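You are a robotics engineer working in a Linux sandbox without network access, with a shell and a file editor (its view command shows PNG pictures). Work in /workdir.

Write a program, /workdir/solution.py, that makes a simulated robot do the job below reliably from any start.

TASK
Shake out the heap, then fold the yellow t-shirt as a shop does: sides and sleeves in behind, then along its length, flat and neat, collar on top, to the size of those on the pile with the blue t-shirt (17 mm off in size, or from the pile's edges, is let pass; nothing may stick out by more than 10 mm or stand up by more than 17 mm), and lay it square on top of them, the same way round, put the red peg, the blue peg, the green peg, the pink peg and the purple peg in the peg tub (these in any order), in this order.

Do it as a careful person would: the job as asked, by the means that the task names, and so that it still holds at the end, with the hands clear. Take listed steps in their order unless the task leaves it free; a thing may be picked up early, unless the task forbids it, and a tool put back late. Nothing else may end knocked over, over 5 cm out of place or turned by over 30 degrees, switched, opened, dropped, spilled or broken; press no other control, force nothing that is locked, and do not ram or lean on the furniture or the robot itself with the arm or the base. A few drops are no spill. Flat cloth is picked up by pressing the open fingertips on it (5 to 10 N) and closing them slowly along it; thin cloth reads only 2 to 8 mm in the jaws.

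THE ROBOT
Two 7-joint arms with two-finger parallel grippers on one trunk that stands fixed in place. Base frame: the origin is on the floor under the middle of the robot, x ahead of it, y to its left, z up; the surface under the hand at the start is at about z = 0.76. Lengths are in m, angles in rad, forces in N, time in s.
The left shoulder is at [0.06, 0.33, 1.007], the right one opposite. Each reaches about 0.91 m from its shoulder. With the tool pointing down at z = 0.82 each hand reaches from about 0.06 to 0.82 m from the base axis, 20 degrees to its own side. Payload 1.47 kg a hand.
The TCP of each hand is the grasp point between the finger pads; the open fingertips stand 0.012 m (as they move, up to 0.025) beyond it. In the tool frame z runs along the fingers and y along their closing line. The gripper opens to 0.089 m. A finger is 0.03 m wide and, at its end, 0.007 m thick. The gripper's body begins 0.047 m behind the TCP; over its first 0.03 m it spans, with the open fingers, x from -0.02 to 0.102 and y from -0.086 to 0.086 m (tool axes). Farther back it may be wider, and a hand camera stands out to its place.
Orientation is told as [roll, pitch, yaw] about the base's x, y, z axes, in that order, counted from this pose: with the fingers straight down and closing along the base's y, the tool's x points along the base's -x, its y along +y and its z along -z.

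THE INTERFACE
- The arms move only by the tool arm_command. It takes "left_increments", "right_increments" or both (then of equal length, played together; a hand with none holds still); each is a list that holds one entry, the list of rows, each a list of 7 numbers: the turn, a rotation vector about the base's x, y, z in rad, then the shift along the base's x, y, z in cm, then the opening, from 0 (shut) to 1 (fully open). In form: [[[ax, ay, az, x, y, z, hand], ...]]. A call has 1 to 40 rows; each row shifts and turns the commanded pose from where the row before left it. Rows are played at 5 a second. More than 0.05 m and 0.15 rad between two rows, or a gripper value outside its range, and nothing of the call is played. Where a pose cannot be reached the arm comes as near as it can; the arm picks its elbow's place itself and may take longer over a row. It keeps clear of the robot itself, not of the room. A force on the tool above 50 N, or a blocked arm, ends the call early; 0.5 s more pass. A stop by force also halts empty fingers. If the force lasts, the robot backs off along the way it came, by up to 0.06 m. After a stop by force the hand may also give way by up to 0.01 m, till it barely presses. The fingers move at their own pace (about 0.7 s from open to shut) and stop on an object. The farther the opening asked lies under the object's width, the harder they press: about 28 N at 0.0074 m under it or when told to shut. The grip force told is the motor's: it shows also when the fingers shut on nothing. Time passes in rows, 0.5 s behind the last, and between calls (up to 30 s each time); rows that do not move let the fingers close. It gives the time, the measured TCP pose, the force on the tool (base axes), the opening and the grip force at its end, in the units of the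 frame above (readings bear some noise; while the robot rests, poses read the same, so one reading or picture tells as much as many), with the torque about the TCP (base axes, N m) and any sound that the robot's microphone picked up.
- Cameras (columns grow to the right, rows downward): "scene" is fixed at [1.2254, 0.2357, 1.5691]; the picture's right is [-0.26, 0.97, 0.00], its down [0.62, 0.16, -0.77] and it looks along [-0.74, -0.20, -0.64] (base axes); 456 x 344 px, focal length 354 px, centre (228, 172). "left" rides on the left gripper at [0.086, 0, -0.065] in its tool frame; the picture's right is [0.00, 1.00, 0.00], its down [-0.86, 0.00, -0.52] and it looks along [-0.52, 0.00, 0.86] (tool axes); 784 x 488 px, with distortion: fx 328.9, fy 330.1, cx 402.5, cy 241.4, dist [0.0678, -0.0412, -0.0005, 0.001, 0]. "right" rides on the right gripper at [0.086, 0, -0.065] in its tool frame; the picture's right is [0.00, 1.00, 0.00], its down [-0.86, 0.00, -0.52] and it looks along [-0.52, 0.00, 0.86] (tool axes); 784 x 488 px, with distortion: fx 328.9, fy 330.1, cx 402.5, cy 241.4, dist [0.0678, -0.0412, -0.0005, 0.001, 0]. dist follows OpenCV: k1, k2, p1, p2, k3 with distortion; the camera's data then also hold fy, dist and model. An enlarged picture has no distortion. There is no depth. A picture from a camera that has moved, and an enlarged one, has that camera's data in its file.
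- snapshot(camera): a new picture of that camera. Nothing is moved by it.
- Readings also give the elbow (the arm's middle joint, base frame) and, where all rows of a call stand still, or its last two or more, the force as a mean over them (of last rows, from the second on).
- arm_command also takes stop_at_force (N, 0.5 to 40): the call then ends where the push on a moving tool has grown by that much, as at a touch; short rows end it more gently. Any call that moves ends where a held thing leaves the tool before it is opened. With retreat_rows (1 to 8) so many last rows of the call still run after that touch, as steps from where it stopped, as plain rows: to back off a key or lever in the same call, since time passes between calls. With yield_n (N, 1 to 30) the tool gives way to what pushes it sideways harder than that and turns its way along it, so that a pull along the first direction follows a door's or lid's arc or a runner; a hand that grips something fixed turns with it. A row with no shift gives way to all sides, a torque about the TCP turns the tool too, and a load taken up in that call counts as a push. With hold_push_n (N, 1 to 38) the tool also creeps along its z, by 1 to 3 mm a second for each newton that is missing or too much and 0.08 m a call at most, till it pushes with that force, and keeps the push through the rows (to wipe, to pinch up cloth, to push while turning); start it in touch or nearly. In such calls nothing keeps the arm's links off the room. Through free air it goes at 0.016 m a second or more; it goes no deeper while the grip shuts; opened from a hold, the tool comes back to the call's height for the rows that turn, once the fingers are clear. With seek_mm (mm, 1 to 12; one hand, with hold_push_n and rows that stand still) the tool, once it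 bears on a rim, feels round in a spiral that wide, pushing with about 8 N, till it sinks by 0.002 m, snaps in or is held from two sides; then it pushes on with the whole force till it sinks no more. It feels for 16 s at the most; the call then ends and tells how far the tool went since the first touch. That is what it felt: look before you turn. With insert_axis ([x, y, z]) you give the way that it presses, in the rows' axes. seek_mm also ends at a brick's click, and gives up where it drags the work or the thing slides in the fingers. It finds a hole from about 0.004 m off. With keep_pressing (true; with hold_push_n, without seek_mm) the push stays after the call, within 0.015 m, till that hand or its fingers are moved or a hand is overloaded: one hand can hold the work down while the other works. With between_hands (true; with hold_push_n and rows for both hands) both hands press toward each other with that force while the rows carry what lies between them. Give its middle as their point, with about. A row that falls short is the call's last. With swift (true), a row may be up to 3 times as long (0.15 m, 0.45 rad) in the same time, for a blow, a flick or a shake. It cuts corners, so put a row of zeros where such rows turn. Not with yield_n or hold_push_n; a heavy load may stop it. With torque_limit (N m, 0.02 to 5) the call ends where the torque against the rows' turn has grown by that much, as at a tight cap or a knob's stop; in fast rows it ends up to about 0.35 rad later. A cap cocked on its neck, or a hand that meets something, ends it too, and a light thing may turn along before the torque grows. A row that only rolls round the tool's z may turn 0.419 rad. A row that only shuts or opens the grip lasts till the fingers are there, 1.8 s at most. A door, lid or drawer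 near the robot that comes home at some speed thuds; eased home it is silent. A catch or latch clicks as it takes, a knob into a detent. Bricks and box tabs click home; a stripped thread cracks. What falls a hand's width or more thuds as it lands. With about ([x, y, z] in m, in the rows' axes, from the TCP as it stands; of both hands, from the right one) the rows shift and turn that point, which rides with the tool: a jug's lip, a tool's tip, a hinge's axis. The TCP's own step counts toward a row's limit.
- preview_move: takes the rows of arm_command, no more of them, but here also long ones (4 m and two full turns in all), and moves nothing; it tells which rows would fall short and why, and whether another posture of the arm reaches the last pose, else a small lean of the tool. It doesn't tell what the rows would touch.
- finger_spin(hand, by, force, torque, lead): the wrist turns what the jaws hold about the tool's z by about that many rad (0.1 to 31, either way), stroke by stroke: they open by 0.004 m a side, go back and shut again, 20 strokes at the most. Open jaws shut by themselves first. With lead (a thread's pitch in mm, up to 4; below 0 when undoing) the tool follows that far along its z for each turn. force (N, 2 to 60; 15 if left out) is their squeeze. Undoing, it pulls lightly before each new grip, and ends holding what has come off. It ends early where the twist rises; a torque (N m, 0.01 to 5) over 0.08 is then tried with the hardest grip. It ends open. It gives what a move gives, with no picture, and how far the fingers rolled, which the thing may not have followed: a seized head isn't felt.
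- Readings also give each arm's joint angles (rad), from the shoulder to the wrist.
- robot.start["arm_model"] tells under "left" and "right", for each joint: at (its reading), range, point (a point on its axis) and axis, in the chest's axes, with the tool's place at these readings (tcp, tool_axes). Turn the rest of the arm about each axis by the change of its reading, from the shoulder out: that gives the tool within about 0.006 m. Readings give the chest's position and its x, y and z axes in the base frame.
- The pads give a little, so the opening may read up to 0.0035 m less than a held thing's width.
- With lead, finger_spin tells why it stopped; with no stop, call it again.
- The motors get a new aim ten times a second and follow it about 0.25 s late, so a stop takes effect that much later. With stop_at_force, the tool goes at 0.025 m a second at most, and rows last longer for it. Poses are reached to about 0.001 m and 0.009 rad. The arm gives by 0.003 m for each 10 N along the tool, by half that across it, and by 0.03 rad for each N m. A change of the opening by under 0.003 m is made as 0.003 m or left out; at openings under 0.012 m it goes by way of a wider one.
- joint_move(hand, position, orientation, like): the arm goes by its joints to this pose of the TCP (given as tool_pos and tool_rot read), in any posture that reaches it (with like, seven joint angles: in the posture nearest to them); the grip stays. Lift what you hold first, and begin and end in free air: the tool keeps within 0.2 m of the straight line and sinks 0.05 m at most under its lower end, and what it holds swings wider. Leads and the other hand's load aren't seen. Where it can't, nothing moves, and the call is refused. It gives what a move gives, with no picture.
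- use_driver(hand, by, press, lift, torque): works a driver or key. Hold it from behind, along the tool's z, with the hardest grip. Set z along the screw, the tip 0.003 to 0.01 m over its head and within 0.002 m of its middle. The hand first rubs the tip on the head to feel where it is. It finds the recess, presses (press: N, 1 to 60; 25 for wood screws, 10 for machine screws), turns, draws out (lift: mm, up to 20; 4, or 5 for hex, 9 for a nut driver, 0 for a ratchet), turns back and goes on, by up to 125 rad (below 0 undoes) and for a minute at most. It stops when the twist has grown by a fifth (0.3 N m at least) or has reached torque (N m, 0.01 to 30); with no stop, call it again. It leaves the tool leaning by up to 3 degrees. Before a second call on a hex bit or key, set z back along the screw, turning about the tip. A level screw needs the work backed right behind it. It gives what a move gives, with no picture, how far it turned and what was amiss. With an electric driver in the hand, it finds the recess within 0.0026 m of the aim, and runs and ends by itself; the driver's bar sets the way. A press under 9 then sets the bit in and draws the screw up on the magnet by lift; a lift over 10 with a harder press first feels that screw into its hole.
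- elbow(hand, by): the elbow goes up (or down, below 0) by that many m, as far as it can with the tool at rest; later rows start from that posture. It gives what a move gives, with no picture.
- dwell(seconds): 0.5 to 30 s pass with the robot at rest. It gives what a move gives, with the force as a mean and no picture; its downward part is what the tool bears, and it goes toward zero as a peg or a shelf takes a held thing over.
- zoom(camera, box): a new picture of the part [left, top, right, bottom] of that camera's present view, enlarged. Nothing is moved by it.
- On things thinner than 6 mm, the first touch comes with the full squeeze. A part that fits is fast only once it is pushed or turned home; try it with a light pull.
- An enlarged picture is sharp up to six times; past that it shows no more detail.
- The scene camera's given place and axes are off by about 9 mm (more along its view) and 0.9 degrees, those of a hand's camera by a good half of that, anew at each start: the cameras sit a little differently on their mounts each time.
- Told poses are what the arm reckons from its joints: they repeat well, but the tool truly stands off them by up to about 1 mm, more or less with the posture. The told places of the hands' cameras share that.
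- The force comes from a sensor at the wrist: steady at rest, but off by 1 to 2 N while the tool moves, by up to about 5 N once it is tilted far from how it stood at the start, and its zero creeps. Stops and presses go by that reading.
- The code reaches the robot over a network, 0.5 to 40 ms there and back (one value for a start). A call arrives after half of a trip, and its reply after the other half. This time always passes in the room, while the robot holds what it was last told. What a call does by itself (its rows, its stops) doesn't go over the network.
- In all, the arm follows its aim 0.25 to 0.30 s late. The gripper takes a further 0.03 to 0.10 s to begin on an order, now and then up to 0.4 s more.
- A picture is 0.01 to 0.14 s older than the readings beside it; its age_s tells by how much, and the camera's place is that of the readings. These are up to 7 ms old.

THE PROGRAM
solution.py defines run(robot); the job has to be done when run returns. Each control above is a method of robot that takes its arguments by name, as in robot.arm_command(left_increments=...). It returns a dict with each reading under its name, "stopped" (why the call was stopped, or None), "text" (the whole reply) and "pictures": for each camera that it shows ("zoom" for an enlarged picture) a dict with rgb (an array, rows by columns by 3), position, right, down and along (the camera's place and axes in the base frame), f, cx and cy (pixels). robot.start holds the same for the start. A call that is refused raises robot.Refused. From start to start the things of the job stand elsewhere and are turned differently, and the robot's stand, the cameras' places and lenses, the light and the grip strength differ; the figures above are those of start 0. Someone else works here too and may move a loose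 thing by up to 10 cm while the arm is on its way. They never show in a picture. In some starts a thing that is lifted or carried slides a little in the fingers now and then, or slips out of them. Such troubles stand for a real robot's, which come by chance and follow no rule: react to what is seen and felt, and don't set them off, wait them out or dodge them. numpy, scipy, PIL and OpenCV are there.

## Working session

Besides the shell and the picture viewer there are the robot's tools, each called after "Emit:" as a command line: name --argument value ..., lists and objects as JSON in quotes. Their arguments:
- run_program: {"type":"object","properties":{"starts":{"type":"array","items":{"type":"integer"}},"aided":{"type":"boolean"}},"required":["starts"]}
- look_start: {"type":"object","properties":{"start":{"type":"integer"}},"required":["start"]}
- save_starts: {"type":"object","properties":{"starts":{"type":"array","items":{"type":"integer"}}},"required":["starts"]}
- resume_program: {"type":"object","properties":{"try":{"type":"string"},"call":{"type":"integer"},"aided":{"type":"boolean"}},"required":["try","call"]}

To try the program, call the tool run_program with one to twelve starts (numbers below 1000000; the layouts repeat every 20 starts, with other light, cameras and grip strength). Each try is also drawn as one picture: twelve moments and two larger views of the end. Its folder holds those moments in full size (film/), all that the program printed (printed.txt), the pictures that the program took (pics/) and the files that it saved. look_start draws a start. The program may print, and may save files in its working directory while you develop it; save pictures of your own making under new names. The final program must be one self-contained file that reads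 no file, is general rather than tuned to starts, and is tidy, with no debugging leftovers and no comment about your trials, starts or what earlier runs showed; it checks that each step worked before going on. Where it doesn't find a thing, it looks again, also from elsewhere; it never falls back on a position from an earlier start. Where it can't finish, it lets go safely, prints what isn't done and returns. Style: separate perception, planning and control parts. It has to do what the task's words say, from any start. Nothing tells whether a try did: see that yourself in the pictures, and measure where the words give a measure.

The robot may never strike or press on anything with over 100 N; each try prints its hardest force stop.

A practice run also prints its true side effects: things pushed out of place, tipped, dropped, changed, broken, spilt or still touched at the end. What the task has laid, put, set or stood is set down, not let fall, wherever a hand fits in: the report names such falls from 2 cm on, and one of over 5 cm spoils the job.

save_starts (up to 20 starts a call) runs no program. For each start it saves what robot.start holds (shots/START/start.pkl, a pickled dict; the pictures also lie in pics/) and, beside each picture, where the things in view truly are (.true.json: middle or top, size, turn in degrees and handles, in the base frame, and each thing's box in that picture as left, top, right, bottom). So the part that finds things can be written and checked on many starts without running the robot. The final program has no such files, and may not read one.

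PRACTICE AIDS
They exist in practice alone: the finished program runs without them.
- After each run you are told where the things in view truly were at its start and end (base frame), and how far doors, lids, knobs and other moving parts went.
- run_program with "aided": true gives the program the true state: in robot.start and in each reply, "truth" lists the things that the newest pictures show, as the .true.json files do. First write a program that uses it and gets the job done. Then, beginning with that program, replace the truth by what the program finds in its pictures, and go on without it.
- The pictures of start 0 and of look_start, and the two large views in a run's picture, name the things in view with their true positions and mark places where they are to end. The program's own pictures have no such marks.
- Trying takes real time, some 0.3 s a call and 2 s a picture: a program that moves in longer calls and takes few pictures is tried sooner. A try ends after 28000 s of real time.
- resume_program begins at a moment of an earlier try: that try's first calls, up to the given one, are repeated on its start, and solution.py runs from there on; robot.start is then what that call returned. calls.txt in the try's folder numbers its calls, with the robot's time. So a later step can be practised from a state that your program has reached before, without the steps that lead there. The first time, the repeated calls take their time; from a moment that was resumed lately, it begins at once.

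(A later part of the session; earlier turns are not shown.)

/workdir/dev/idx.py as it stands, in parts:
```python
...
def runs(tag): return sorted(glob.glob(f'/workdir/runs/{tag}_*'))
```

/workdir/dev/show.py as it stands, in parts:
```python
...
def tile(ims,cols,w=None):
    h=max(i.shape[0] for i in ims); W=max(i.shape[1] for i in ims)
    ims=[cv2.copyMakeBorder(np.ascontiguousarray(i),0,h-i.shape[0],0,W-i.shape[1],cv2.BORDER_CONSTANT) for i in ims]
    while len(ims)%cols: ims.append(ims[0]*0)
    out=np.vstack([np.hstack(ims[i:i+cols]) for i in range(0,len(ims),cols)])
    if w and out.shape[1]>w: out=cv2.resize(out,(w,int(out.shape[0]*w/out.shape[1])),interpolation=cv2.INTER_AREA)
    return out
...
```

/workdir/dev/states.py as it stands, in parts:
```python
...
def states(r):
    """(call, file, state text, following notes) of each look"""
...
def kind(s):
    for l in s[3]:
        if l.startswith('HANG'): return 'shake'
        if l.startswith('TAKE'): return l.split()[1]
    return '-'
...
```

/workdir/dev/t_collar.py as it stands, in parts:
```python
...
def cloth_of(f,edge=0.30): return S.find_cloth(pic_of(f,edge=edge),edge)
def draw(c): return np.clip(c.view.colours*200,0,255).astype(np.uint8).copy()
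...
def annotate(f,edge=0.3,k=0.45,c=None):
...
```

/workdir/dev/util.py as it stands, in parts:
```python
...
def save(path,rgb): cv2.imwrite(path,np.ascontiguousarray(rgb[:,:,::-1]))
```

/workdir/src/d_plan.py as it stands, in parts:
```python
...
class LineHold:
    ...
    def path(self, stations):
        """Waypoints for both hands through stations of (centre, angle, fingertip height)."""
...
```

```bash
cd /workdir; for r in runs/018_*; do echo "== $r"; grep -v '   \. \|   T ' $r/notes.txt | grep 'VAR\|TAKE\|HANG\|TROUBLE\|MISFIT\|half\|strip\|STOP\|!' | sed -E 's/ r[0-9]+\]/]/; s/np.float64//g' | cut -c1-170; done | head -330
```

```text
== runs/018_start135
#0 [0s] VAR {'inset': 0.035, 'lays': 1, 'pitch': 25, 'time': 430, 'again': 250}
#6 [6s]    ! left hand out of reach, approached as far as the arm can: row 1
#8 [8s]    ! right hand out of reach, approached as far as the arm can: row 1
#24 [25s] HANG [0.4538 0.5168]
#45 [86s] TAKE corner [0.4163 0.1493] [0.711  0.0224] span 0.3209 gaps 0.0044 0.0064
#47 [93s]    ! right hand out of reach, approached as far as the arm can: row 1
#56 [125s] TAKE side [0.6964 0.3368] [ 0.6479 -0.0112] span 0.3513 gaps 0.0048 0.0064
#66 [158s] TAKE side [0.6452 0.3741] [ 0.7009 -0.0024] span 0.3806 gaps 0.0048 0.006
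#76 [197s] TAKE corner [0.4291 0.3094] [ 0.7006 -0.0202] span 0.4271 gaps 0.0052 0.0048
#83 [218s]    ! left hand out of reach, approached as far as the arm can: row 1
#86 [232s] TAKE side [0.4748 0.3144] [ 0.5854 -0.017 ] span 0.3494 gaps 0.0044 0.0064
#94 [254s]    ! left hand out of reach, approached as far as the arm can: row 1
#99 [279s] TAKE corner [0.4093 0.2895] [ 0.7049 -0.0071] span 0.4188 gaps 0.0052 0.0048
#101 [286s]    ! right hand out of reach, approached as far as the arm can: row 1
#110 [318s] TAKE side [0.4947 0.2878] [ 0.5869 -0.0168] span 0.3182 gaps 0.0044 0.0044
#118 [338s]    ! left hand out of reach, approached as far as the arm can: row 1
#121 [353s] TAKE corner [0.4252 0.312 ] [0.6894 0.0007] span 0.4083 gaps 0.0068 0.006
#128 [376s]    ! left hand out of reach, approached as far as the arm can: row 1
#131 [392s] TAKE corner [0.439  0.1724] [ 0.5993 -0.0067] span 0.2403 gaps 0.0052 0.0064
#140 [428s] TAKE side [0.6902 0.2745] [ 0.69 -0.02] span 0.2945 gaps 0.0044 0.0072
#142 [432s]    ! right hand out of reach, approached as far as the arm can: row 1
== runs/018_start136
#0 [0s] VAR {'inset': 0.055, 'lays': 1, 'pitch': 0, 'time': 430, 'again': 250}
#6 [6s]    ! left hand out of reach, approached as far as the arm can: row 1
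#8 [7s]    ! right hand out of reach, approached as far as the arm can: row 1
#12 [11s]    ! right hand out of reach, approached as far as the arm can: row 1
#16 [15s]    ! right hand out of reach, approached as far as the arm can: row 1
#26 [28s] HANG [0.4542 0.5181]
#45 [76s] HANG [0.6349 0.3902]
#64 [124s]    ! right hand out of reach, approached as far as the arm can: row 1
#65 [124s] HANG [0.5209 0.1993]
#84 [168s] HANG [ 0.711  -0.0153]
#88 [181s] TROUBLE the left hand missed the cloth
#91 [187s] HANG [0.4451 0.2381]
#112 [254s] TAKE hem [0.4429 0.3198] [0.4254 0.0566] span 0.2637 gaps 0.0064 0.0052
#119 [274s]    ! right hand out of reach, approached as far as the arm can: row 1
#122 [290s] TAKE side [0.3955 0.1744] [ 0.6553 -0.0177] span 0.323 gaps 0.0048 0.0043
#130 [310s]    ! left hand out of reach, approached as far as the arm can: row 1
#133 [321s] TAKE side [0.5081 0.3519] [0.4716 0.0565] span 0.2976 gaps 0.0041 0.0088
#143 [348s] TAKE first fold [0.51  0.331] [ 0.5436 -0.0221] span 0.3547 gaps 0.0043 0.006
#149 [362s]    half False 0.0035 length 0.4189 folds [0.073 0.077] waver 0.0054
#151 [374s] TAKE side [0.6515 0.3133] [0.3621 0.1178] span 0.3493 gaps 0.0048 0.006
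#159 [396s]    ! left hand out of reach, approached as far as the arm can: row 1
#160 [398s]    ! right hand out of reach, approached as far as the arm can: row 1
#163 [406s] TAKE first fold [0.5319 0.3595] [ 0.5535 -0.0063] span 0.3664 gaps 0.0041 0.006
#169 [422s]    half True 0.0022 length 0.4289 folds [0.0847 0.0853] waver 0.0024
#171 [428s] TAKE second fold [0.6682 0.3045] [0.3874 0.0826] span 0.358 gaps 0.0048 0.0048
== runs/018_start137
#0 [0s] VAR {'inset': 0.045, 'lays': 1, 'pitch': 25, 'time': 430, 'again': 250}
#6 [6s]    ! left hand out of reach, approached as far as the arm can: row 1
#8 [7s]    ! right hand out of reach, approached as far as the arm can: row 1
#12 [11s]    ! right hand out of reach, approached as far as the arm can: row 1
#25 [27s] HANG [0.4549 0.5179]
#46 [91s] TAKE side [0.4505 0.2826] [0.7138 0.014 ] span 0.3762 gaps 0.0041 0.0043
#48 [96s]    ! right hand out of reach, approached as far as the arm can: row 1
#58 [121s] TAKE first fold [0.5441 0.3684] [0.5097 0.0098] span 0.3602 gaps 0.0041 0.0041
#64 [136s]    half False 0.0033 length 0.4388 folds [0.0891 0.0746] waver 0.0039
#66 [149s] TAKE side [0.726  0.2299] [0.4632 0.0038] span 0.3467 gaps 0.0043 0.0043
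#68 [155s]    ! left hand out of reach, approached as far as the arm can: row 1
#78 [179s] TAKE first fold [0.541  0.3642] [0.502  0.0006] span 0.3657 gaps 0.0041 0.0041
#84 [194s]    half True 0.0008 length 0.4341 folds [0.0883 0.0881] waver 0.0071
#86 [201s] TAKE second fold [0.7126 0.2462] [0.4201 0.0303] span 0.3636 gaps 0.0041 0.0043
#91 [211s]    strip 0.4346 0.1853 0.0098 ((0.000653213528058322), (0.004161314963347717))
#93 [224s] TAKE side [0.7198 0.2563] [0.4232 0.0338] span 0.3707 gaps 0.0064 0.0076
#103 [253s] TAKE first fold [0.567  0.3403] [ 0.5673 -0.0239] span 0.3642 gaps 0.0041 0.0036
#109 [270s]    half True 0.0016 length 0.4247 folds [0.0837 0.0575] waver 0.0027
#111 [277s] TAKE first fold [0.7116 0.2534] [0.404  0.0569] span 0.365 gaps 0.0041 0.0041
#119 [304s] TAKE corner [0.5705 0.3497] [0.3547 0.1034] span 0.3275 gaps 0.0041 0.0041
#128 [339s] TAKE side [0.7529 0.2744] [ 0.632  -0.0196] span 0.3179 gaps 0.0071 0.0036
#130 [344s]    ! left hand out of reach, approached as far as the arm can: row 1
#140 [375s] TAKE side [0.5602 0.3729] [0.59   0.0212] span 0.3529 gaps 0.0041 0.0041
#150 [404s] TAKE side [0.6885 0.3555] [ 0.6902 -0.0134] span 0.369 gaps 0.0048 0.0036
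#152 [409s]    ! right hand out of reach, approached as far as the arm can: row 1
#162 [438s] TAKE hem [0.4505 0.022 ] [ 0.6946 -0.0185] span 0.2474 gaps 0.0041 0.0043
#164 [445s]    ! right hand out of reach, approached as far as the arm can: row 1
#171 [464s]    ! right hand out of reach, approached as far as the arm can: row 1
== runs/018_start138
#0 [0s] VAR {'inset': 0.045, 'lays': 2, 'pitch': 0, 'time': 430, 'again': 250}
#6 [6s]    ! left hand out of reach, approached as far as the arm can: row 1
#8 [7s]    ! right hand out of reach, approached as far as the arm can: row 1
#12 [11s]    ! right hand out of reach, approached as far as the arm can: row 1
#25 [26s] HANG [0.454 0.517]
#44 [78s] HANG [0.6332 0.4142]
#63 [135s]    ! right hand out of reach, approached as far as the arm can: row 1
#66 [150s] TAKE corner [0.4282 0.1514] [0.7072 0.0385] span 0.301 gaps 0.0048 0.0041
#73 [174s]    ! left hand out of reach, approached as far as the arm can: row 1
#76 [188s] TAKE side [0.6985 0.3459] [0.6629 0.005 ] span 0.3428 gaps 0.0053 0.0065
#86 [215s] TAKE first fold [0.5286 0.3777] [0.54   0.0167] span 0.3612 gaps 0.0053 0.0056
#92 [232s]    half True 0.0012 length 0.418 folds [0.0906 0.0715] waver 0.0048
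#94 [240s] TAKE first fold [0.7146 0.2602] [0.4125 0.0682] span 0.358 gaps 0.0044 0.0048
#100 [256s]    half True 0.0009 length 0.4204 folds [0.0932 0.0773] waver 0.0046
#102 [264s] TAKE first fold [0.669  0.3276] [0.386  0.0949] span 0.3664 gaps 0.0048 0.0048
#108 [281s]    half True 0.0009 length 0.4338 folds [0.0856 0.0769] waver 0.0024
#110 [288s] TAKE first fold [0.7114 0.2671] [0.4101 0.0549] span 0.3685 gaps 0.0048 0.0053
#118 [317s] TAKE corner [0.5559 0.3843] [0.338  0.1476] span 0.3217 gaps 0.0041 0.0041
#127 [350s] TAKE side [0.541  0.4157] [0.4027 0.0814] span 0.3619 gaps 0.0044 0.0044
#137 [376s] TAKE first fold [0.5488 0.3791] [0.5353 0.0098] span 0.3695 gaps 0.0053 0.0053
#143 [393s]    half False 0.0054 length 0.4241 folds [0.0814 0.0551] waver 0.0026
#145 [411s] TAKE side [0.7198 0.2513] [0.4328 0.0394] span 0.3568 gaps 0.0053 0.0036
#155 [439s] TAKE first fold [0.5324 0.3803] [0.5398 0.0109] span 0.3695 gaps 0.0048 0.0044
== runs/018_start139
#0 [0s] VAR {'inset': 0.055, 'lays': 1, 'pitch': 0, 'time': 430, 'again': 250}
#6 [6s]    ! left hand out of reach, approached as far as the arm can: row 1
#8 [7s]    ! right hand out of reach, approached as far as the arm can: row 1
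#12 [10s]    ! right hand out of reach, approached as far as the arm can: row 1
#25 [26s] HANG [0.5678 0.3429]
#44 [72s] HANG [0.5767 0.0918]
#63 [121s] HANG [0.5121 0.2061]
#79 [153s]    ! right hand out of reach, approached as far as the arm can: row 7 (row 7: joint 1 at its end (1 is at the shoulder); short by 0.004 m and 0.07 rad)
#80 [153s]    ! left hand out of reach, approached as far as the arm can: row 1
#81 [154s]    ! right hand out of reach, approached as far as the arm can: row 1
#82 [156s]    ! right hand out of reach, approached as far as the arm can: row 3 (row 3: joint 1 at its end (1 is at the shoulder); short by 0.019 m and 0.087 rad)
#83 [156s]    ! left hand out of reach, approached as far as the arm can: row 1
#84 [157s]    ! right hand out of reach, approached as far as the arm can: row 1
#84 [157s] TROUBLE the left hand fell short of its goal
#85 [159s]    ! right hand out of reach, approached as far as the arm can: row 4 (row 4: joint 1 at its end (1 is at the shoulder); short by 0.01 m and 0.052 rad)
#86 [160s]    ! left hand out of reach, approached as far as the arm can: row 1
#87 [160s]    ! right hand out of reach, approached as far as the arm can: row 1
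#88 [163s]    ! right hand out of reach, approached as far as the arm can: row 10 (row 10: joint 1 at its end (1 is at the shoulder); short by 0.018 m and 0.017 rad)
#89 [164s]    ! left hand out of reach, approached as far as the arm can: row 1
#90 [165s]    ! right hand out of reach, approached as far as the arm can: row 1
#90 [165s] TROUBLE in let_go the left hand fell short of its goal
#93 [171s]    ! right hand out of reach, approached as far as the arm can: row 1
#96 [186s] TAKE hem [0.5839 0.276 ] [0.5911 0.0715] span 0.2046 gaps 0.0056 0.0072
#105 [218s] TAKE hem [0.752  0.1734] [ 0.6923 -0.0237] span 0.206 gaps 0.0052 0.0068
#114 [254s] TAKE corner [0.4942 0.143 ] [ 0.6938 -0.0208] span 0.2582 gaps 0.0049 0.0072
#123 [286s] TAKE hem [0.4809 0.1299] [ 0.6605 -0.0224] span 0.2355 gaps 0.0049 0.0052
#130 [307s] HANG [0.5142 0.1137]
#149 [360s]    ! left hand out of reach, approached as far as the arm can: row 1
#150 [360s] HANG [0.4956 0.3134]
#171 [423s] TAKE side [0.4522 0.2685] [ 0.6723 -0.0064] span 0.3522 gaps 0.004 0.0049
#179 [446s]    ! left hand out of reach, approached as far as the arm can: row 1
== runs/018_start140
#0 [0s] VAR {'inset': 0.045, 'lays': 1, 'pitch': 0, 'time': 430, 'again': 250}
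#6 [6s]    ! left hand out of reach, approached as far as the arm can: row 1
#8 [8s]    ! right hand out of reach, approached as far as the arm can: row 1
#24 [26s] HANG [0.5689 0.343 ]
#45 [86s] TAKE hem [0.4357 0.4036] [0.4194 0.1331] span 0.2709 gaps 0.0035 0.0048
#54 [119s] TAKE side [0.3688 0.1365] [ 0.6562 -0.0254] span 0.3299 gaps 0.0048 0.0061
#64 [153s] TAKE side [0.5775 0.3496] [0.6458 0.0184] span 0.3382 gaps 0.0048 0.0048
#72 [173s]    ! left hand out of reach, approached as far as the arm can: row 1
#75 [181s] TAKE first fold [0.5469 0.3557] [ 5.418e-01 -5.000e-04] span 0.3563 gaps 0.0051 0.0051
#81 [196s]    ! left hand out of reach, approached as far as the arm can: row 1
#84 [209s] TAKE corner [0.5967 0.3439] [0.345  0.1216] span 0.3357 gaps 0.0048 0.0048
#93 [242s] TAKE side [0.753  0.3272] [ 0.6208 -0.0235] span 0.3748 gaps 0.0048 0.0045
#103 [272s] TAKE first fold [0.5235 0.37  ] [ 5.547e-01 -2.000e-04] span 0.3716 gaps 0.0045 0.0048
#109 [288s]    half True 0.0012 length 0.43 folds [0.0978 0.077 ] waver 0.0025
#111 [295s] TAKE first fold [0.6664 0.3087] [0.3839 0.0665] span 0.3722 gaps 0.0048 0.0045
#117 [311s]    half True 0.0009 length 0.4329 folds [0.088  0.0868] waver 0.0028
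#119 [320s] TAKE second fold [0.7154 0.2436] [0.4232 0.0305] span 0.3616 gaps 0.0048 0.0045
#126 [344s] TAKE side [0.7254 0.255 ] [0.4159 0.0321] span 0.3815 gaps 0.0061 0.0064
#136 [372s] TAKE first fold [0.5562 0.3482] [ 0.5552 -0.0275] span 0.3757 gaps 0.0048 0.0048
#142 [387s]    half True 0.0016 length 0.4308 folds [0.0848 0.0812] waver 0.0039
#144 [394s] TAKE second fold [0.7167 0.2429] [0.4262 0.0304] span 0.36 gaps 0.0045 0.0038
#149 [405s]    strip 0.4417 0.1872 0.0038 ((0.0014739699046748714), (-0.0059413144130814844))
#155 [423s] TAKE stack [0.5075 0.2274] [0.555  0.1654] span 0.0781 gaps 0.0077 0.0077
#171 [444s] MISFIT [-0.0044  0.0056  0.0194 -0.0024]
== runs/018_start141
#0 [0s] VAR {'inset': 0.035, 'lays': 2, 'pitch': 0, 'time': 430, 'again': 250}
#6 [6s]    ! left hand out of reach, approached as far as the arm can: row 1
#8 [7s]    ! right hand out of reach, approached as far as the arm can: row 1
#12 [11s]    ! right hand out of reach, approached as far as the arm can: row 1
#16 [14s]    ! right hand out of reach, approached as far as the arm can: row 1
#26 [28s] HANG [0.4537 0.5178]
#47 [90s] TAKE side [0.4479 0.2796] [0.7078 0.015 ] span 0.3709 gaps 0.0041 0.0036
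#57 [123s] TAKE corner [0.4054 0.2597] [ 0.6942 -0.0041] span 0.3912 gaps 0.0048 0.0048
#64 [145s]    ! left hand out of reach, approached as far as the arm can: row 1
#69 [164s] TAKE side [0.494 0.264] [ 0.6144 -0.0373] span 0.3244 gaps 0.0044 0.0065
#79 [198s] TAKE corner [0.4052 0.2725] [ 0.7104 -0.0027] span 0.411 gaps 0.0041 0.0048
#86 [219s]    ! left hand out of reach, approached as far as the arm can: row 1
#89 [233s] TAKE corner [0.4388 0.1438] [ 0.6012 -0.0252] span 0.2344 gaps 0.0048 0.006
#98 [271s] TAKE side [0.685  0.2679] [ 0.6886 -0.0214] span 0.2893 gaps 0.0044 0.0041
#100 [275s]    ! right hand out of reach, approached as far as the arm can: row 1
#110 [306s] TAKE side [0.5024 0.3499] [0.5014 0.0397] span 0.3102 gaps 0.0044 0.0053
#120 [335s] TAKE first fold [0.5363 0.3433] [ 0.5436 -0.007 ] span 0.3504 gaps 0.0044 0.0044
#126 [351s]    half False 0.0014 length 0.429 folds [0.0869 0.0767] waver 0.0059
#128 [363s] TAKE side [0.6411 0.3246] [0.3379 0.1192] span 0.3662 gaps 0.0044 0.0053
#136 [383s]    ! left hand out of reach, approached as far as the arm can: row 1
#139 [391s] TAKE first fold [0.5313 0.3724] [0.5599 0.0021] span 0.3713 gaps 0.0041 0.0048
#145 [405s]    half False 0.001 length 0.4364 folds [0.0916 0.0847] waver 0.0015
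#147 [417s] TAKE side [0.6487 0.3282] [0.3359 0.1238] span 0.3736 gaps 0.0048 0.0048
#155 [438s]    ! left hand out of reach, approached as far as the arm can: row 1
== runs/018_start142
#0 [0s] VAR {'inset': 0.055, 'lays': 1, 'pitch': 0, 'time': 430, 'again': 250}
#6 [6s]    ! left hand out of reach, approached as far as the arm can: row 1
#8 [8s]    ! right hand out of reach, approached as far as the arm can: row 1
#24 [25s] HANG [0.568  0.3431]
#45 [80s] TAKE hem [0.4369 0.3962] [0.4175 0.1327] span 0.2642 gaps 0.0044 0.0048
#54 [114s] TAKE corner [0.3771 0.1894] [ 0.6536 -0.0301] span 0.3531 gaps 0.0039 0.0039
#63 [147s] TAKE corner [0.4683 0.1164] [ 0.6181 -0.0162] span 0.2001 gaps 0.0076 0.0076
#70 [169s]    ! left hand out of reach, approached as far as the arm can: row 1
#71 [169s] HANG [0.4368 0.1581]
#92 [230s] TAKE corner [0.487  0.2761] [0.6893 0.0334] span 0.3159 gaps 0.0039 0.0064
#99 [255s]    ! left hand out of reach, approached as far as the arm can: row 1
#104 [275s] TAKE corner [0.4235 0.1817] [ 0.6664 -0.0164] span 0.3135 gaps 0.0039 0.0039
#111 [296s] HANG [0.3878 0.172 ]
#130 [340s]    ! right hand out of reach, approached as far as the arm can: row 1
#133 [354s] TAKE side [0.4396 0.2538] [ 0.6932 -0.0123] span 0.3676 gaps 0.0037 0.0032
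#141 [374s]    ! left hand out of reach, approached as far as the arm can: row 1
#146 [388s] TAKE side [0.5179 0.3772] [0.4168 0.0377] span 0.3543 gaps 0.0039 0.0039
#156 [416s] TAKE first fold [0.5299 0.3759] [0.5595 0.0053] span 0.3718 gaps 0.0044 0.0044
#164 [437s] TAKE corner [0.3417 0.1276] [ 0.4668 -0.0336] span 0.204 gaps 0.0039 0.008
== runs/018_start143
#0 [0s] VAR {'inset': 0.035, 'lays': 1, 'pitch': 0, 'time': 430, 'again': 250}
#6 [6s]    ! left hand out of reach, approached as far as the arm can: row 1
#8 [8s]    ! right hand out of reach, approached as far as the arm can: row 1
#24 [26s] HANG [0.4548 0.5158]
#43 [77s] HANG [0.6305 0.4031]
#62 [124s]    ! right hand out of reach, approached as far as the arm can: row 1
#65 [140s] TAKE corner [0.4324 0.1572] [0.7044 0.0269] span 0.3016 gaps 0.0056 0.0052
#72 [162s]    ! left hand out of reach, approached as far as the arm can: row 1
#75 [170s] TAKE first fold [0.5351 0.3677] [0.5024 0.0264] span 0.3428 gaps 0.0048 0.0044
#81 [185s]    half True 0.0022 length 0.4053 folds [0.087 0.068] waver 0.0081
#83 [192s] TAKE first fold [0.7179 0.2518] [0.4236 0.0614] span 0.3505 gaps 0.0048 0.0044
#89 [209s]    half True 0.0013 length 0.4183 folds [0.0809 0.0786] waver 0.0045
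#91 [216s] TAKE first fold [0.6664 0.3159] [0.3889 0.0882] span 0.359 gaps 0.0048 0.0052
#97 [230s]    half False 0.002 length 0.4188 folds [0.0888 0.0747] waver 0.0024
#99 [244s] TAKE side [0.7256 0.2297] [ 0.4505 -0.005 ] span 0.3617 gaps 0.0048 0.004
#101 [249s]    ! left hand out of reach, approached as far as the arm can: row 1
#111 [274s] TAKE first fold [0.5343 0.3801] [0.5091 0.0167] span 0.3642 gaps 0.0048 0.0048
#117 [292s]    half True 0.0016 length 0.4141 folds [0.0883 0.0629] waver 0.0023
#119 [299s] TAKE first fold [0.7138 0.257 ] [0.4158 0.059 ] span 0.3578 gaps 0.0044 0.0044
#125 [314s]    half False 0.004 length 0.41 folds [0.0819 0.0381] waver 0.0039
#127 [327s] TAKE side [0.6498 0.3274] [0.3712 0.0967] span 0.3617 gaps 0.0044 0.0068
#137 [355s] TAKE first fold [0.5372 0.3612] [ 0.5115 -0.0038] span 0.3659 gaps 0.0044 0.0048
#143 [369s]    half False 0.0031 length 0.4197 folds [0.0916 0.0401] waver 0.0036
#145 [381s] TAKE side [0.6388 0.331 ] [0.3638 0.097 ] span 0.3611 gaps 0.0048 0.0068
#155 [411s] TAKE first fold [0.5404 0.3662] [0.5255 0.0013] span 0.3653 gaps 0.0048 0.0048
#161 [427s]    half True 0.0015 length 0.428 folds [0.0874 0.0566] waver 0.0064
#163 [434s] TAKE first fold [0.6651 0.3053] [0.3985 0.0572] span 0.3642 gaps 0.0048 0.0044
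== runs/018_start144
#0 [0s] VAR {'inset': 0.035, 'lays': 2, 'pitch': 25, 'time': 430, 'again': 250}
#6 [6s]    ! left hand out of reach, approached as far as the arm can: row 1
#8 [7s]    ! right hand out of reach, approached as far as the arm can: row 1
#12 [11s]    ! right hand out of reach, approached as far as the arm can: row 1
#25 [27s] HANG [0.4557 0.5178]
#46 [89s] TAKE side [0.457  0.2838] [0.7113 0.0157] span 0.3696 gaps 0.0041 0.0049
#48 [94s]    ! right hand out of reach, approached as far as the arm can: row 1
#58 [118s] TAKE first fold [0.5471 0.3672] [0.5477 0.0079] span 0.3593 gaps 0.0035 0.0035
#64 [136s]    half True 0.0009 length 0.4173 folds [0.0758 0.0658] waver 0.0034
#66 [144s] TAKE first fold [0.7141 0.2566] [0.4139 0.0523] span 0.3631 gaps 0.0043 0.0041
#74 [171s] TAKE corner [0.5789 0.3517] [0.3411 0.1257] span 0.3281 gaps 0.0041 0.0041
#83 [200s] TAKE side [0.7538 0.3175] [ 0.6285 -0.015 ] span 0.3553 gaps 0.0041 0.0043
#93 [229s] TAKE first fold [0.5336 0.3691] [0.5368 0.0016] span 0.3675 gaps 0.0041 0.0049
#101 [257s] TAKE corner [0.3336 0.1359] [ 0.4616 -0.028 ] span 0.2081 gaps 0.0041 0.0072
#108 [280s]    ! left hand out of reach, approached as far as the arm can: row 1
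#113 [301s] TAKE corner [0.3731 0.1675] [ 0.7115 -0.0255] span 0.3895 gaps 0.0041 0.0064
#120 [322s] HANG [0.5615 0.3852]
#139 [365s]    ! left hand out of reach, approached as far as the arm can: row 1
#140 [367s]    ! right hand out of reach, approached as far as the arm can: row 1
#143 [382s] TAKE side [0.4808 0.2862] [ 0.7087 -0.0037] span 0.3687 gaps 0.0041 0.0049
#151 [404s]    ! left hand out of reach, approached as far as the arm can: row 1
#156 [423s] TAKE side [0.5072 0.3524] [0.5122 0.0395] span 0.3129 gaps 0.0043 0.0061
== runs/018_start145
#0 [0s] VAR {'inset': 0.035, 'lays': 1, 'pitch': 0, 'time': 430, 'again': 250}
#6 [6s]    ! left hand out of reach, approached as far as the arm can: row 1
#8 [8s]    ! right hand out of reach, approached as far as the arm can: row 1
#12 [11s]    ! right hand out of reach, approached as far as the arm can: row 1
#25 [28s] HANG [0.5661 0.3421]
#46 [86s] TAKE hem [0.4379 0.3969] [0.41   0.1317] span 0.2666 gaps 0.0053 0.0064
#55 [120s] TAKE side [0.3617 0.1502] [ 0.6493 -0.023 ] span 0.3357 gaps 0.0053 0.0039
#65 [154s] TAKE corner [0.3978 0.2916] [ 0.6868 -0.0074] span 0.4158 gaps 0.0039 0.0069
#72 [178s]    ! left hand out of reach, approached as far as the arm can: row 1
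#77 [198s] TAKE side [0.4781 0.2645] [ 0.5906 -0.0183] span 0.3043 gaps 0.0048 0.0069
#87 [232s] TAKE corner [0.431  0.2495] [0.7084 0.0065] span 0.3687 gaps 0.0071 0.0071
#96 [267s] TAKE corner [0.7494 0.3071] [0.4896 0.1313] span 0.3137 gaps 0.0039 0.0044
#105 [300s] TAKE hem [0.551  0.3842] [0.4098 0.1632] span 0.2623 gaps 0.0037 0.006
#112 [322s]    ! left hand out of reach, approached as far as the arm can: row 1
#115 [338s] TAKE side [0.3646 0.1533] [ 0.6481 -0.0206] span 0.3326 gaps 0.0044 0.0069
#123 [358s]    ! left hand out of reach, approached as far as the arm can: row 1
#126 [373s] TAKE corner [0.4151 0.2678] [ 0.6963 -0.0055] span 0.3921 gaps 0.006 0.0064
#133 [395s]    ! left hand out of reach, approached as far as the arm can: row 1
#136 [407s] TAKE corner [0.4479 0.1364] [ 0.6121 -0.0242] span 0.2297 gaps 0.0044 0.0044
#143 [431s]    ! left hand out of reach, approached as far as the arm can: row 1
#146 [436s] HANG [0.386  0.1914]
#165 [489s]    ! right hand out of reach, approached as far as the arm can: row 1
== runs/018_start146
#0 [0s] VAR {'inset': 0.035, 'lays': 2, 'pitch': 0, 'time': 430, 'again': 250}
#6 [6s]    ! left hand out of reach, approached as far as the arm can: row 1
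#8 [8s]    ! right hand out of reach, approached as far as the arm can: row 1
#24 [26s] HANG [0.4544 0.5186]
#45 [91s] TAKE side [0.4505 0.2816] [0.704  0.0135] span 0.3689 gaps 0.0044 0.0052
#55 [120s] TAKE first fold [0.5399 0.3635] [ 0.5383 -0.002 ] span 0.3656 gaps 0.0044 0.004
#61 [135s]    half True 0.0009 length 0.4322 folds [0.0775 0.0895] waver 0.0033
#63 [142s] TAKE first fold [0.7121 0.2672] [0.4224 0.0355] span 0.3709 gaps 0.0048 0.0044
#71 [172s] TAKE corner [0.5685 0.3611] [0.3373 0.1299] span 0.327 gaps 0.0048 0.0044
#80 [207s] TAKE side [0.5449 0.4002] [0.3985 0.0706] span 0.3607 gaps 0.0044 0.0036
#90 [234s] TAKE first fold [0.5455 0.3641] [0.5036 0.0024] span 0.3641 gaps 0.004 0.0044
#96 [249s]    half False 0.0049 length 0.4234 folds [0.0849 0.0655] waver 0.0107
#98 [263s] TAKE side [0.7288 0.2355] [0.4368 0.0196] span 0.3632 gaps 0.0044 0.0064
#100 [269s]    ! left hand out of reach, approached as far as the arm can: row 1
#110 [294s] TAKE first fold [0.5254 0.3609] [ 0.5221 -0.0079] span 0.3688 gaps 0.0048 0.0048
#116 [311s]    ! left hand out of reach, approached as far as the arm can: row 1
#117 [311s]    half True 0.0025 length 0.4399 folds [0.0879 0.0795] waver 0.0045
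#119 [318s] TAKE second fold [0.7083 0.2497] [0.4109 0.0318] span 0.3686 gaps 0.0044 0.0044
#124 [328s]    strip 0.4439 0.1883 0.0044 ((-0.00039238645457225505), (-0.0032238585635868027))
#130 [346s] TAKE stack [0.4919 0.2466] [0.5573 0.1571] span 0.1108 gaps 0.0076 0.0072
#154 [376s] MISFIT [-0.004   0.0011  0.0233  0.0048]
```

```bash
cd /workdir; rm -f /tmp/a.png; python3 dev/states.py 018 14
```

```text
(no output)
```

View /tmp/a.png

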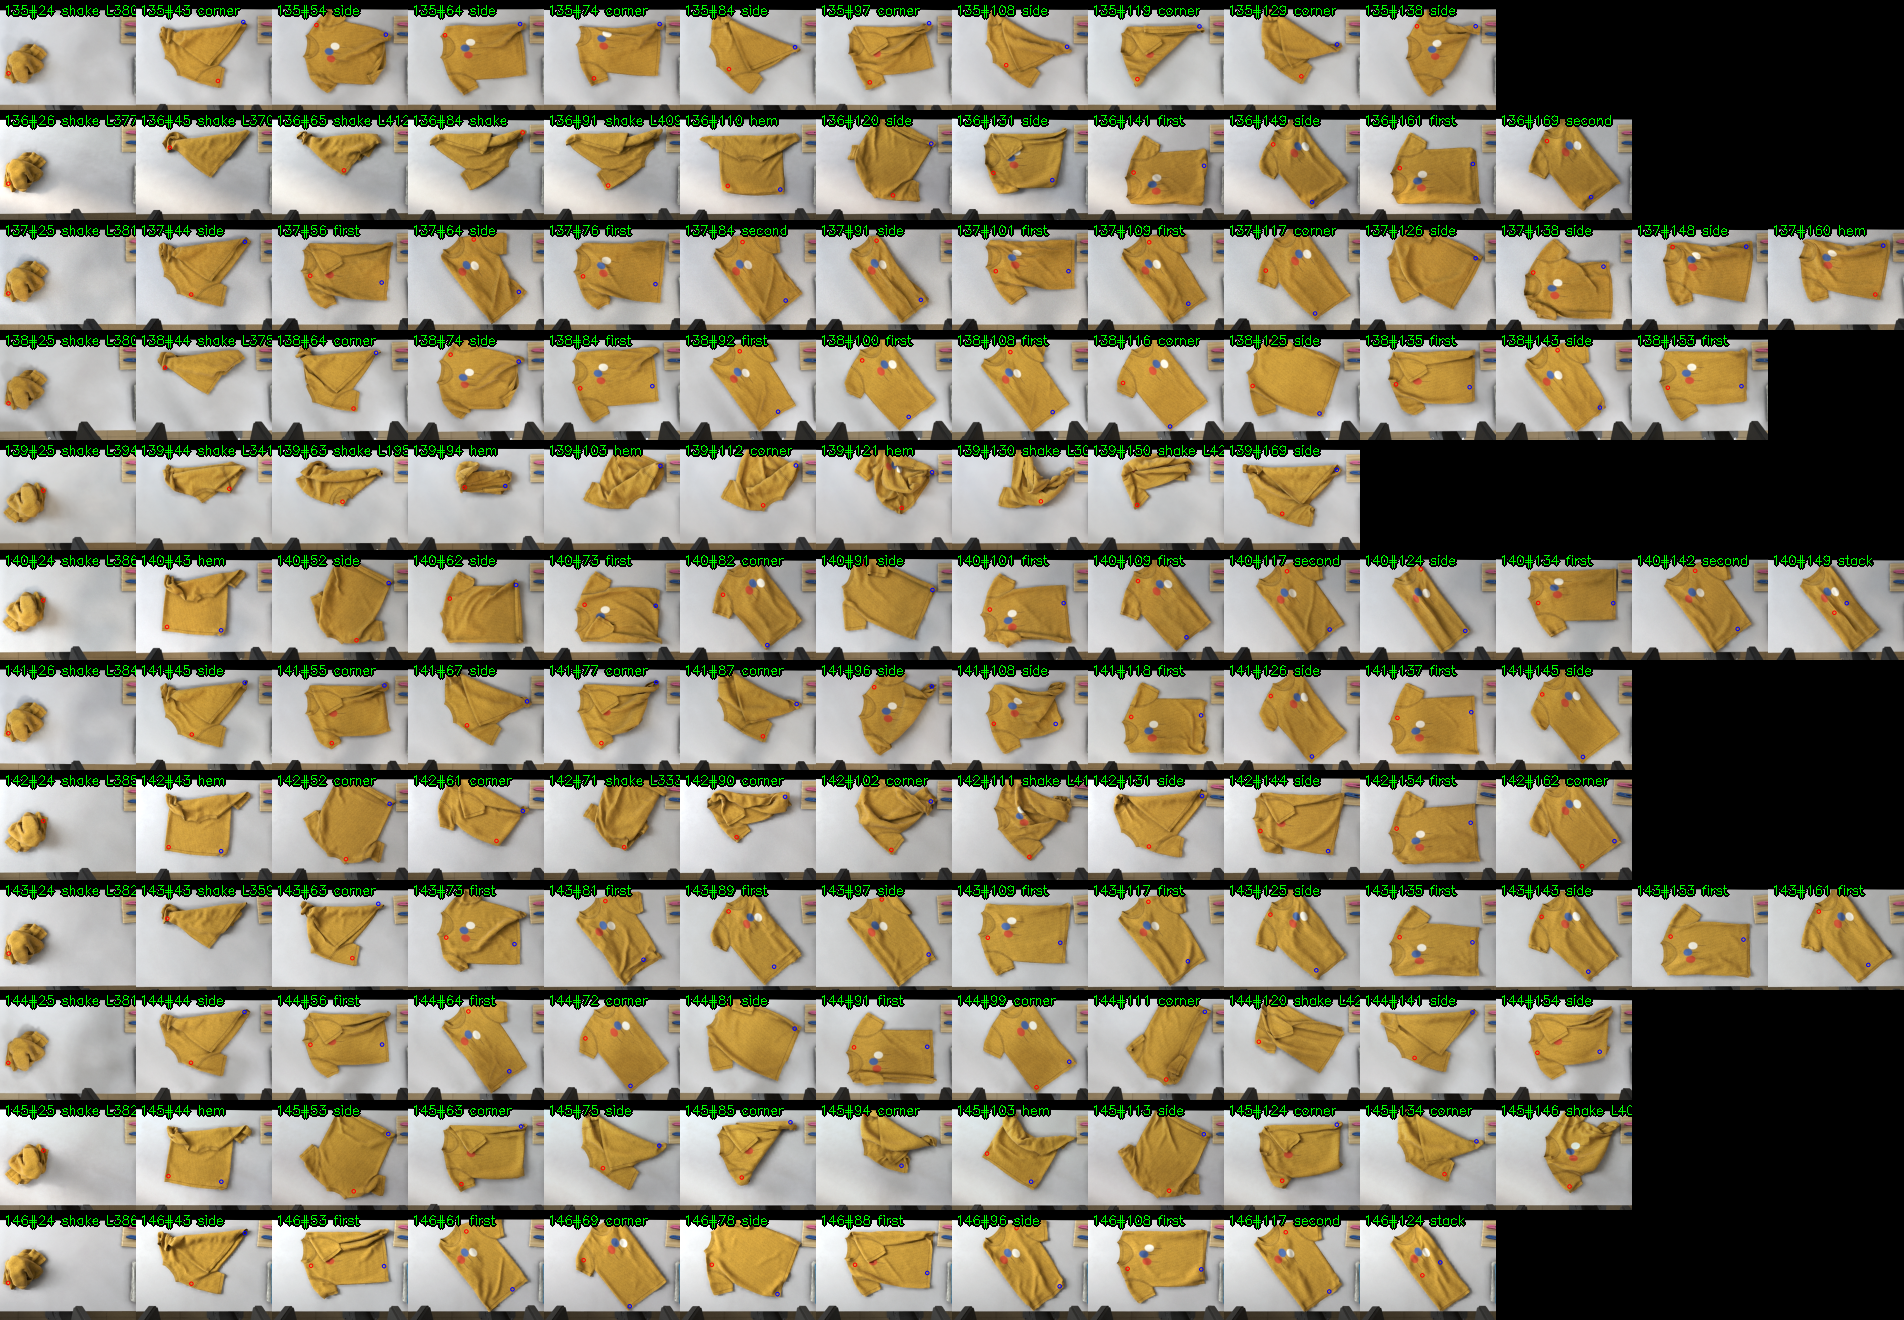

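```bash
cd /workdir; cat > /tmp/t.py <<'E'
import sys; sys.path.insert(0,'/workdir')
from dev.t_policy import *
ims=[]
for st,n in ((135,64),(135,74),(135,97),(141,55),(145,63),(145,124),(137,117),(144,99),(141,126),(141,145),(137,64),(143,97)):
    r=f'/workdir/runs/018_start{st}'; s=[s for s in states(r) if s[0]==n][0]
    print(st,n,s[2]); ims.append(annotate(s[1],k=0.68))
save('/tmp/a.png',tile(ims,4,1900))
E
rm -f /tmp/a.png; python3 /tmp/t.py
```

```text
135 64 STATE 0 area 0.1174 neck 0.0012 0.0557 up True [] hem True
135 74 STATE 0 area 0.1038 neck 0.0012 0.0422 up False [] hem False
135 97 STATE 0 area 0.1017 neck 0.0033 0.0593 up False [] hem False
141 55 STATE 0 area 0.1061 neck 0.0017 0.0506 up True [] hem False
145 63 STATE 0 area 0.1087 neck 0.0038 0.0403 up False [] hem False
145 124 STATE 0 area 0.1025 neck 0.0028 0.0457 up False [] hem False
137 117 STATE 1 area 0.1077 neck 0.005 0.0599 up False [] hem False
144 99 STATE 1 area 0.1118 neck 0.0019 0.0459 up False [] hem False
141 126 STATE 1 area 0.1055 neck 0.0012 0.0517 up True [(-1, np.False_, 0.0014)] hem False
141 145 STATE 1 area 0.1097 neck 0.001 0.0535 up True [(-1, np.False_, 0.001)] hem False
137 64 STATE 1 area 0.1022 neck 0.0019 0.0481 up True [(1, False, 0.0033)] hem False
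143 97 STATE 1 area 0.1032 neck 0.001 0.0531 up True [(1, np.False_, 0.002)] hem False
```

View /tmp/a.png

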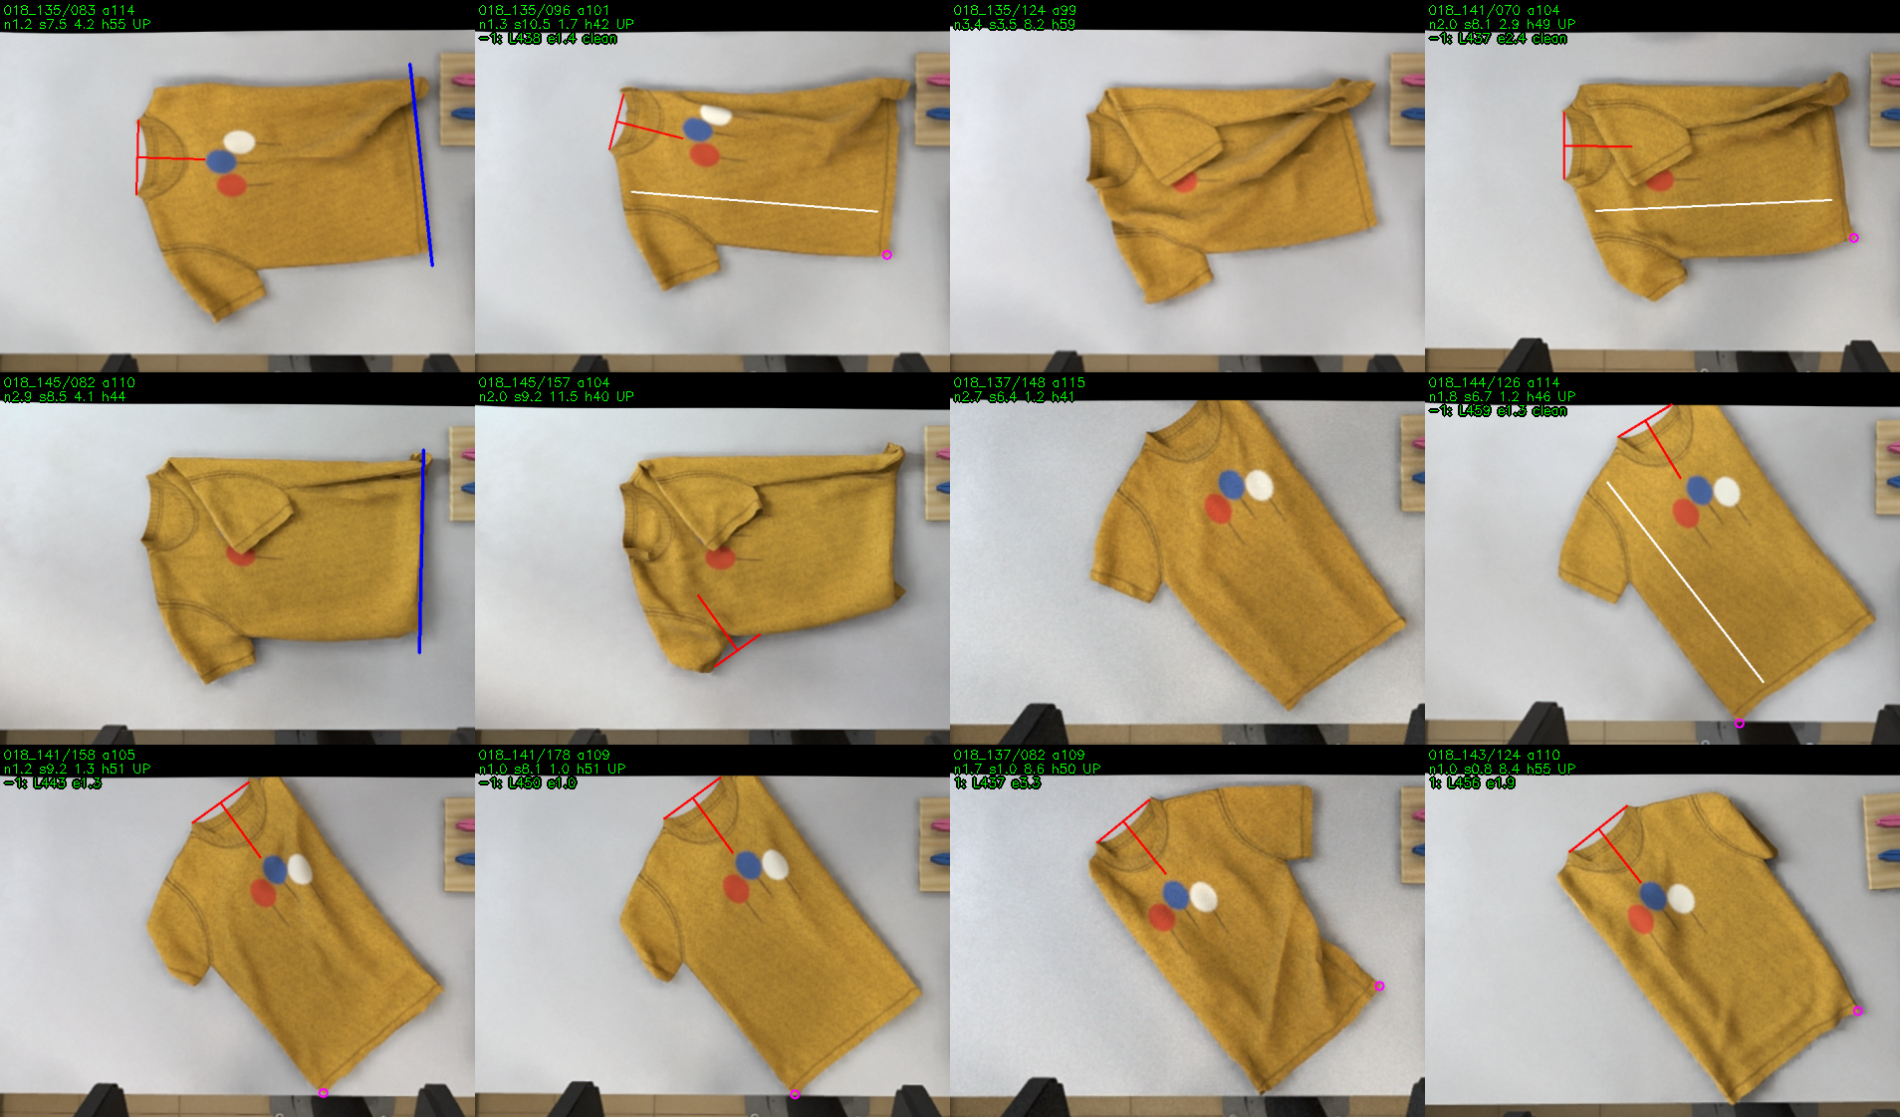

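```bash
cd /workdir; cat > /tmp/t.py <<'E'
import sys; sys.path.insert(0,'/workdir')
from dev.states import *
ims=[]
for r in runs('018'):
    st=states(r)
    for a,b in zip(st,st[1:]):
        if kind(a)=='first':
            h=[l for l in b[3] if l.startswith('half')]
            t=h[0].split('folds')[1][:17] if h else ''
            c=cloth_of(b[1]); ims.append(fin(c,draw(c),f"{r[-3:]}#{b[0]} {t}",0.47,(-0.08,0.46)))
print(len(ims)); save('/tmp/a.png',tile(ims,8,1950))
E
rm -f /tmp/a.png; python3 /tmp/t.py
```

```text
32
```

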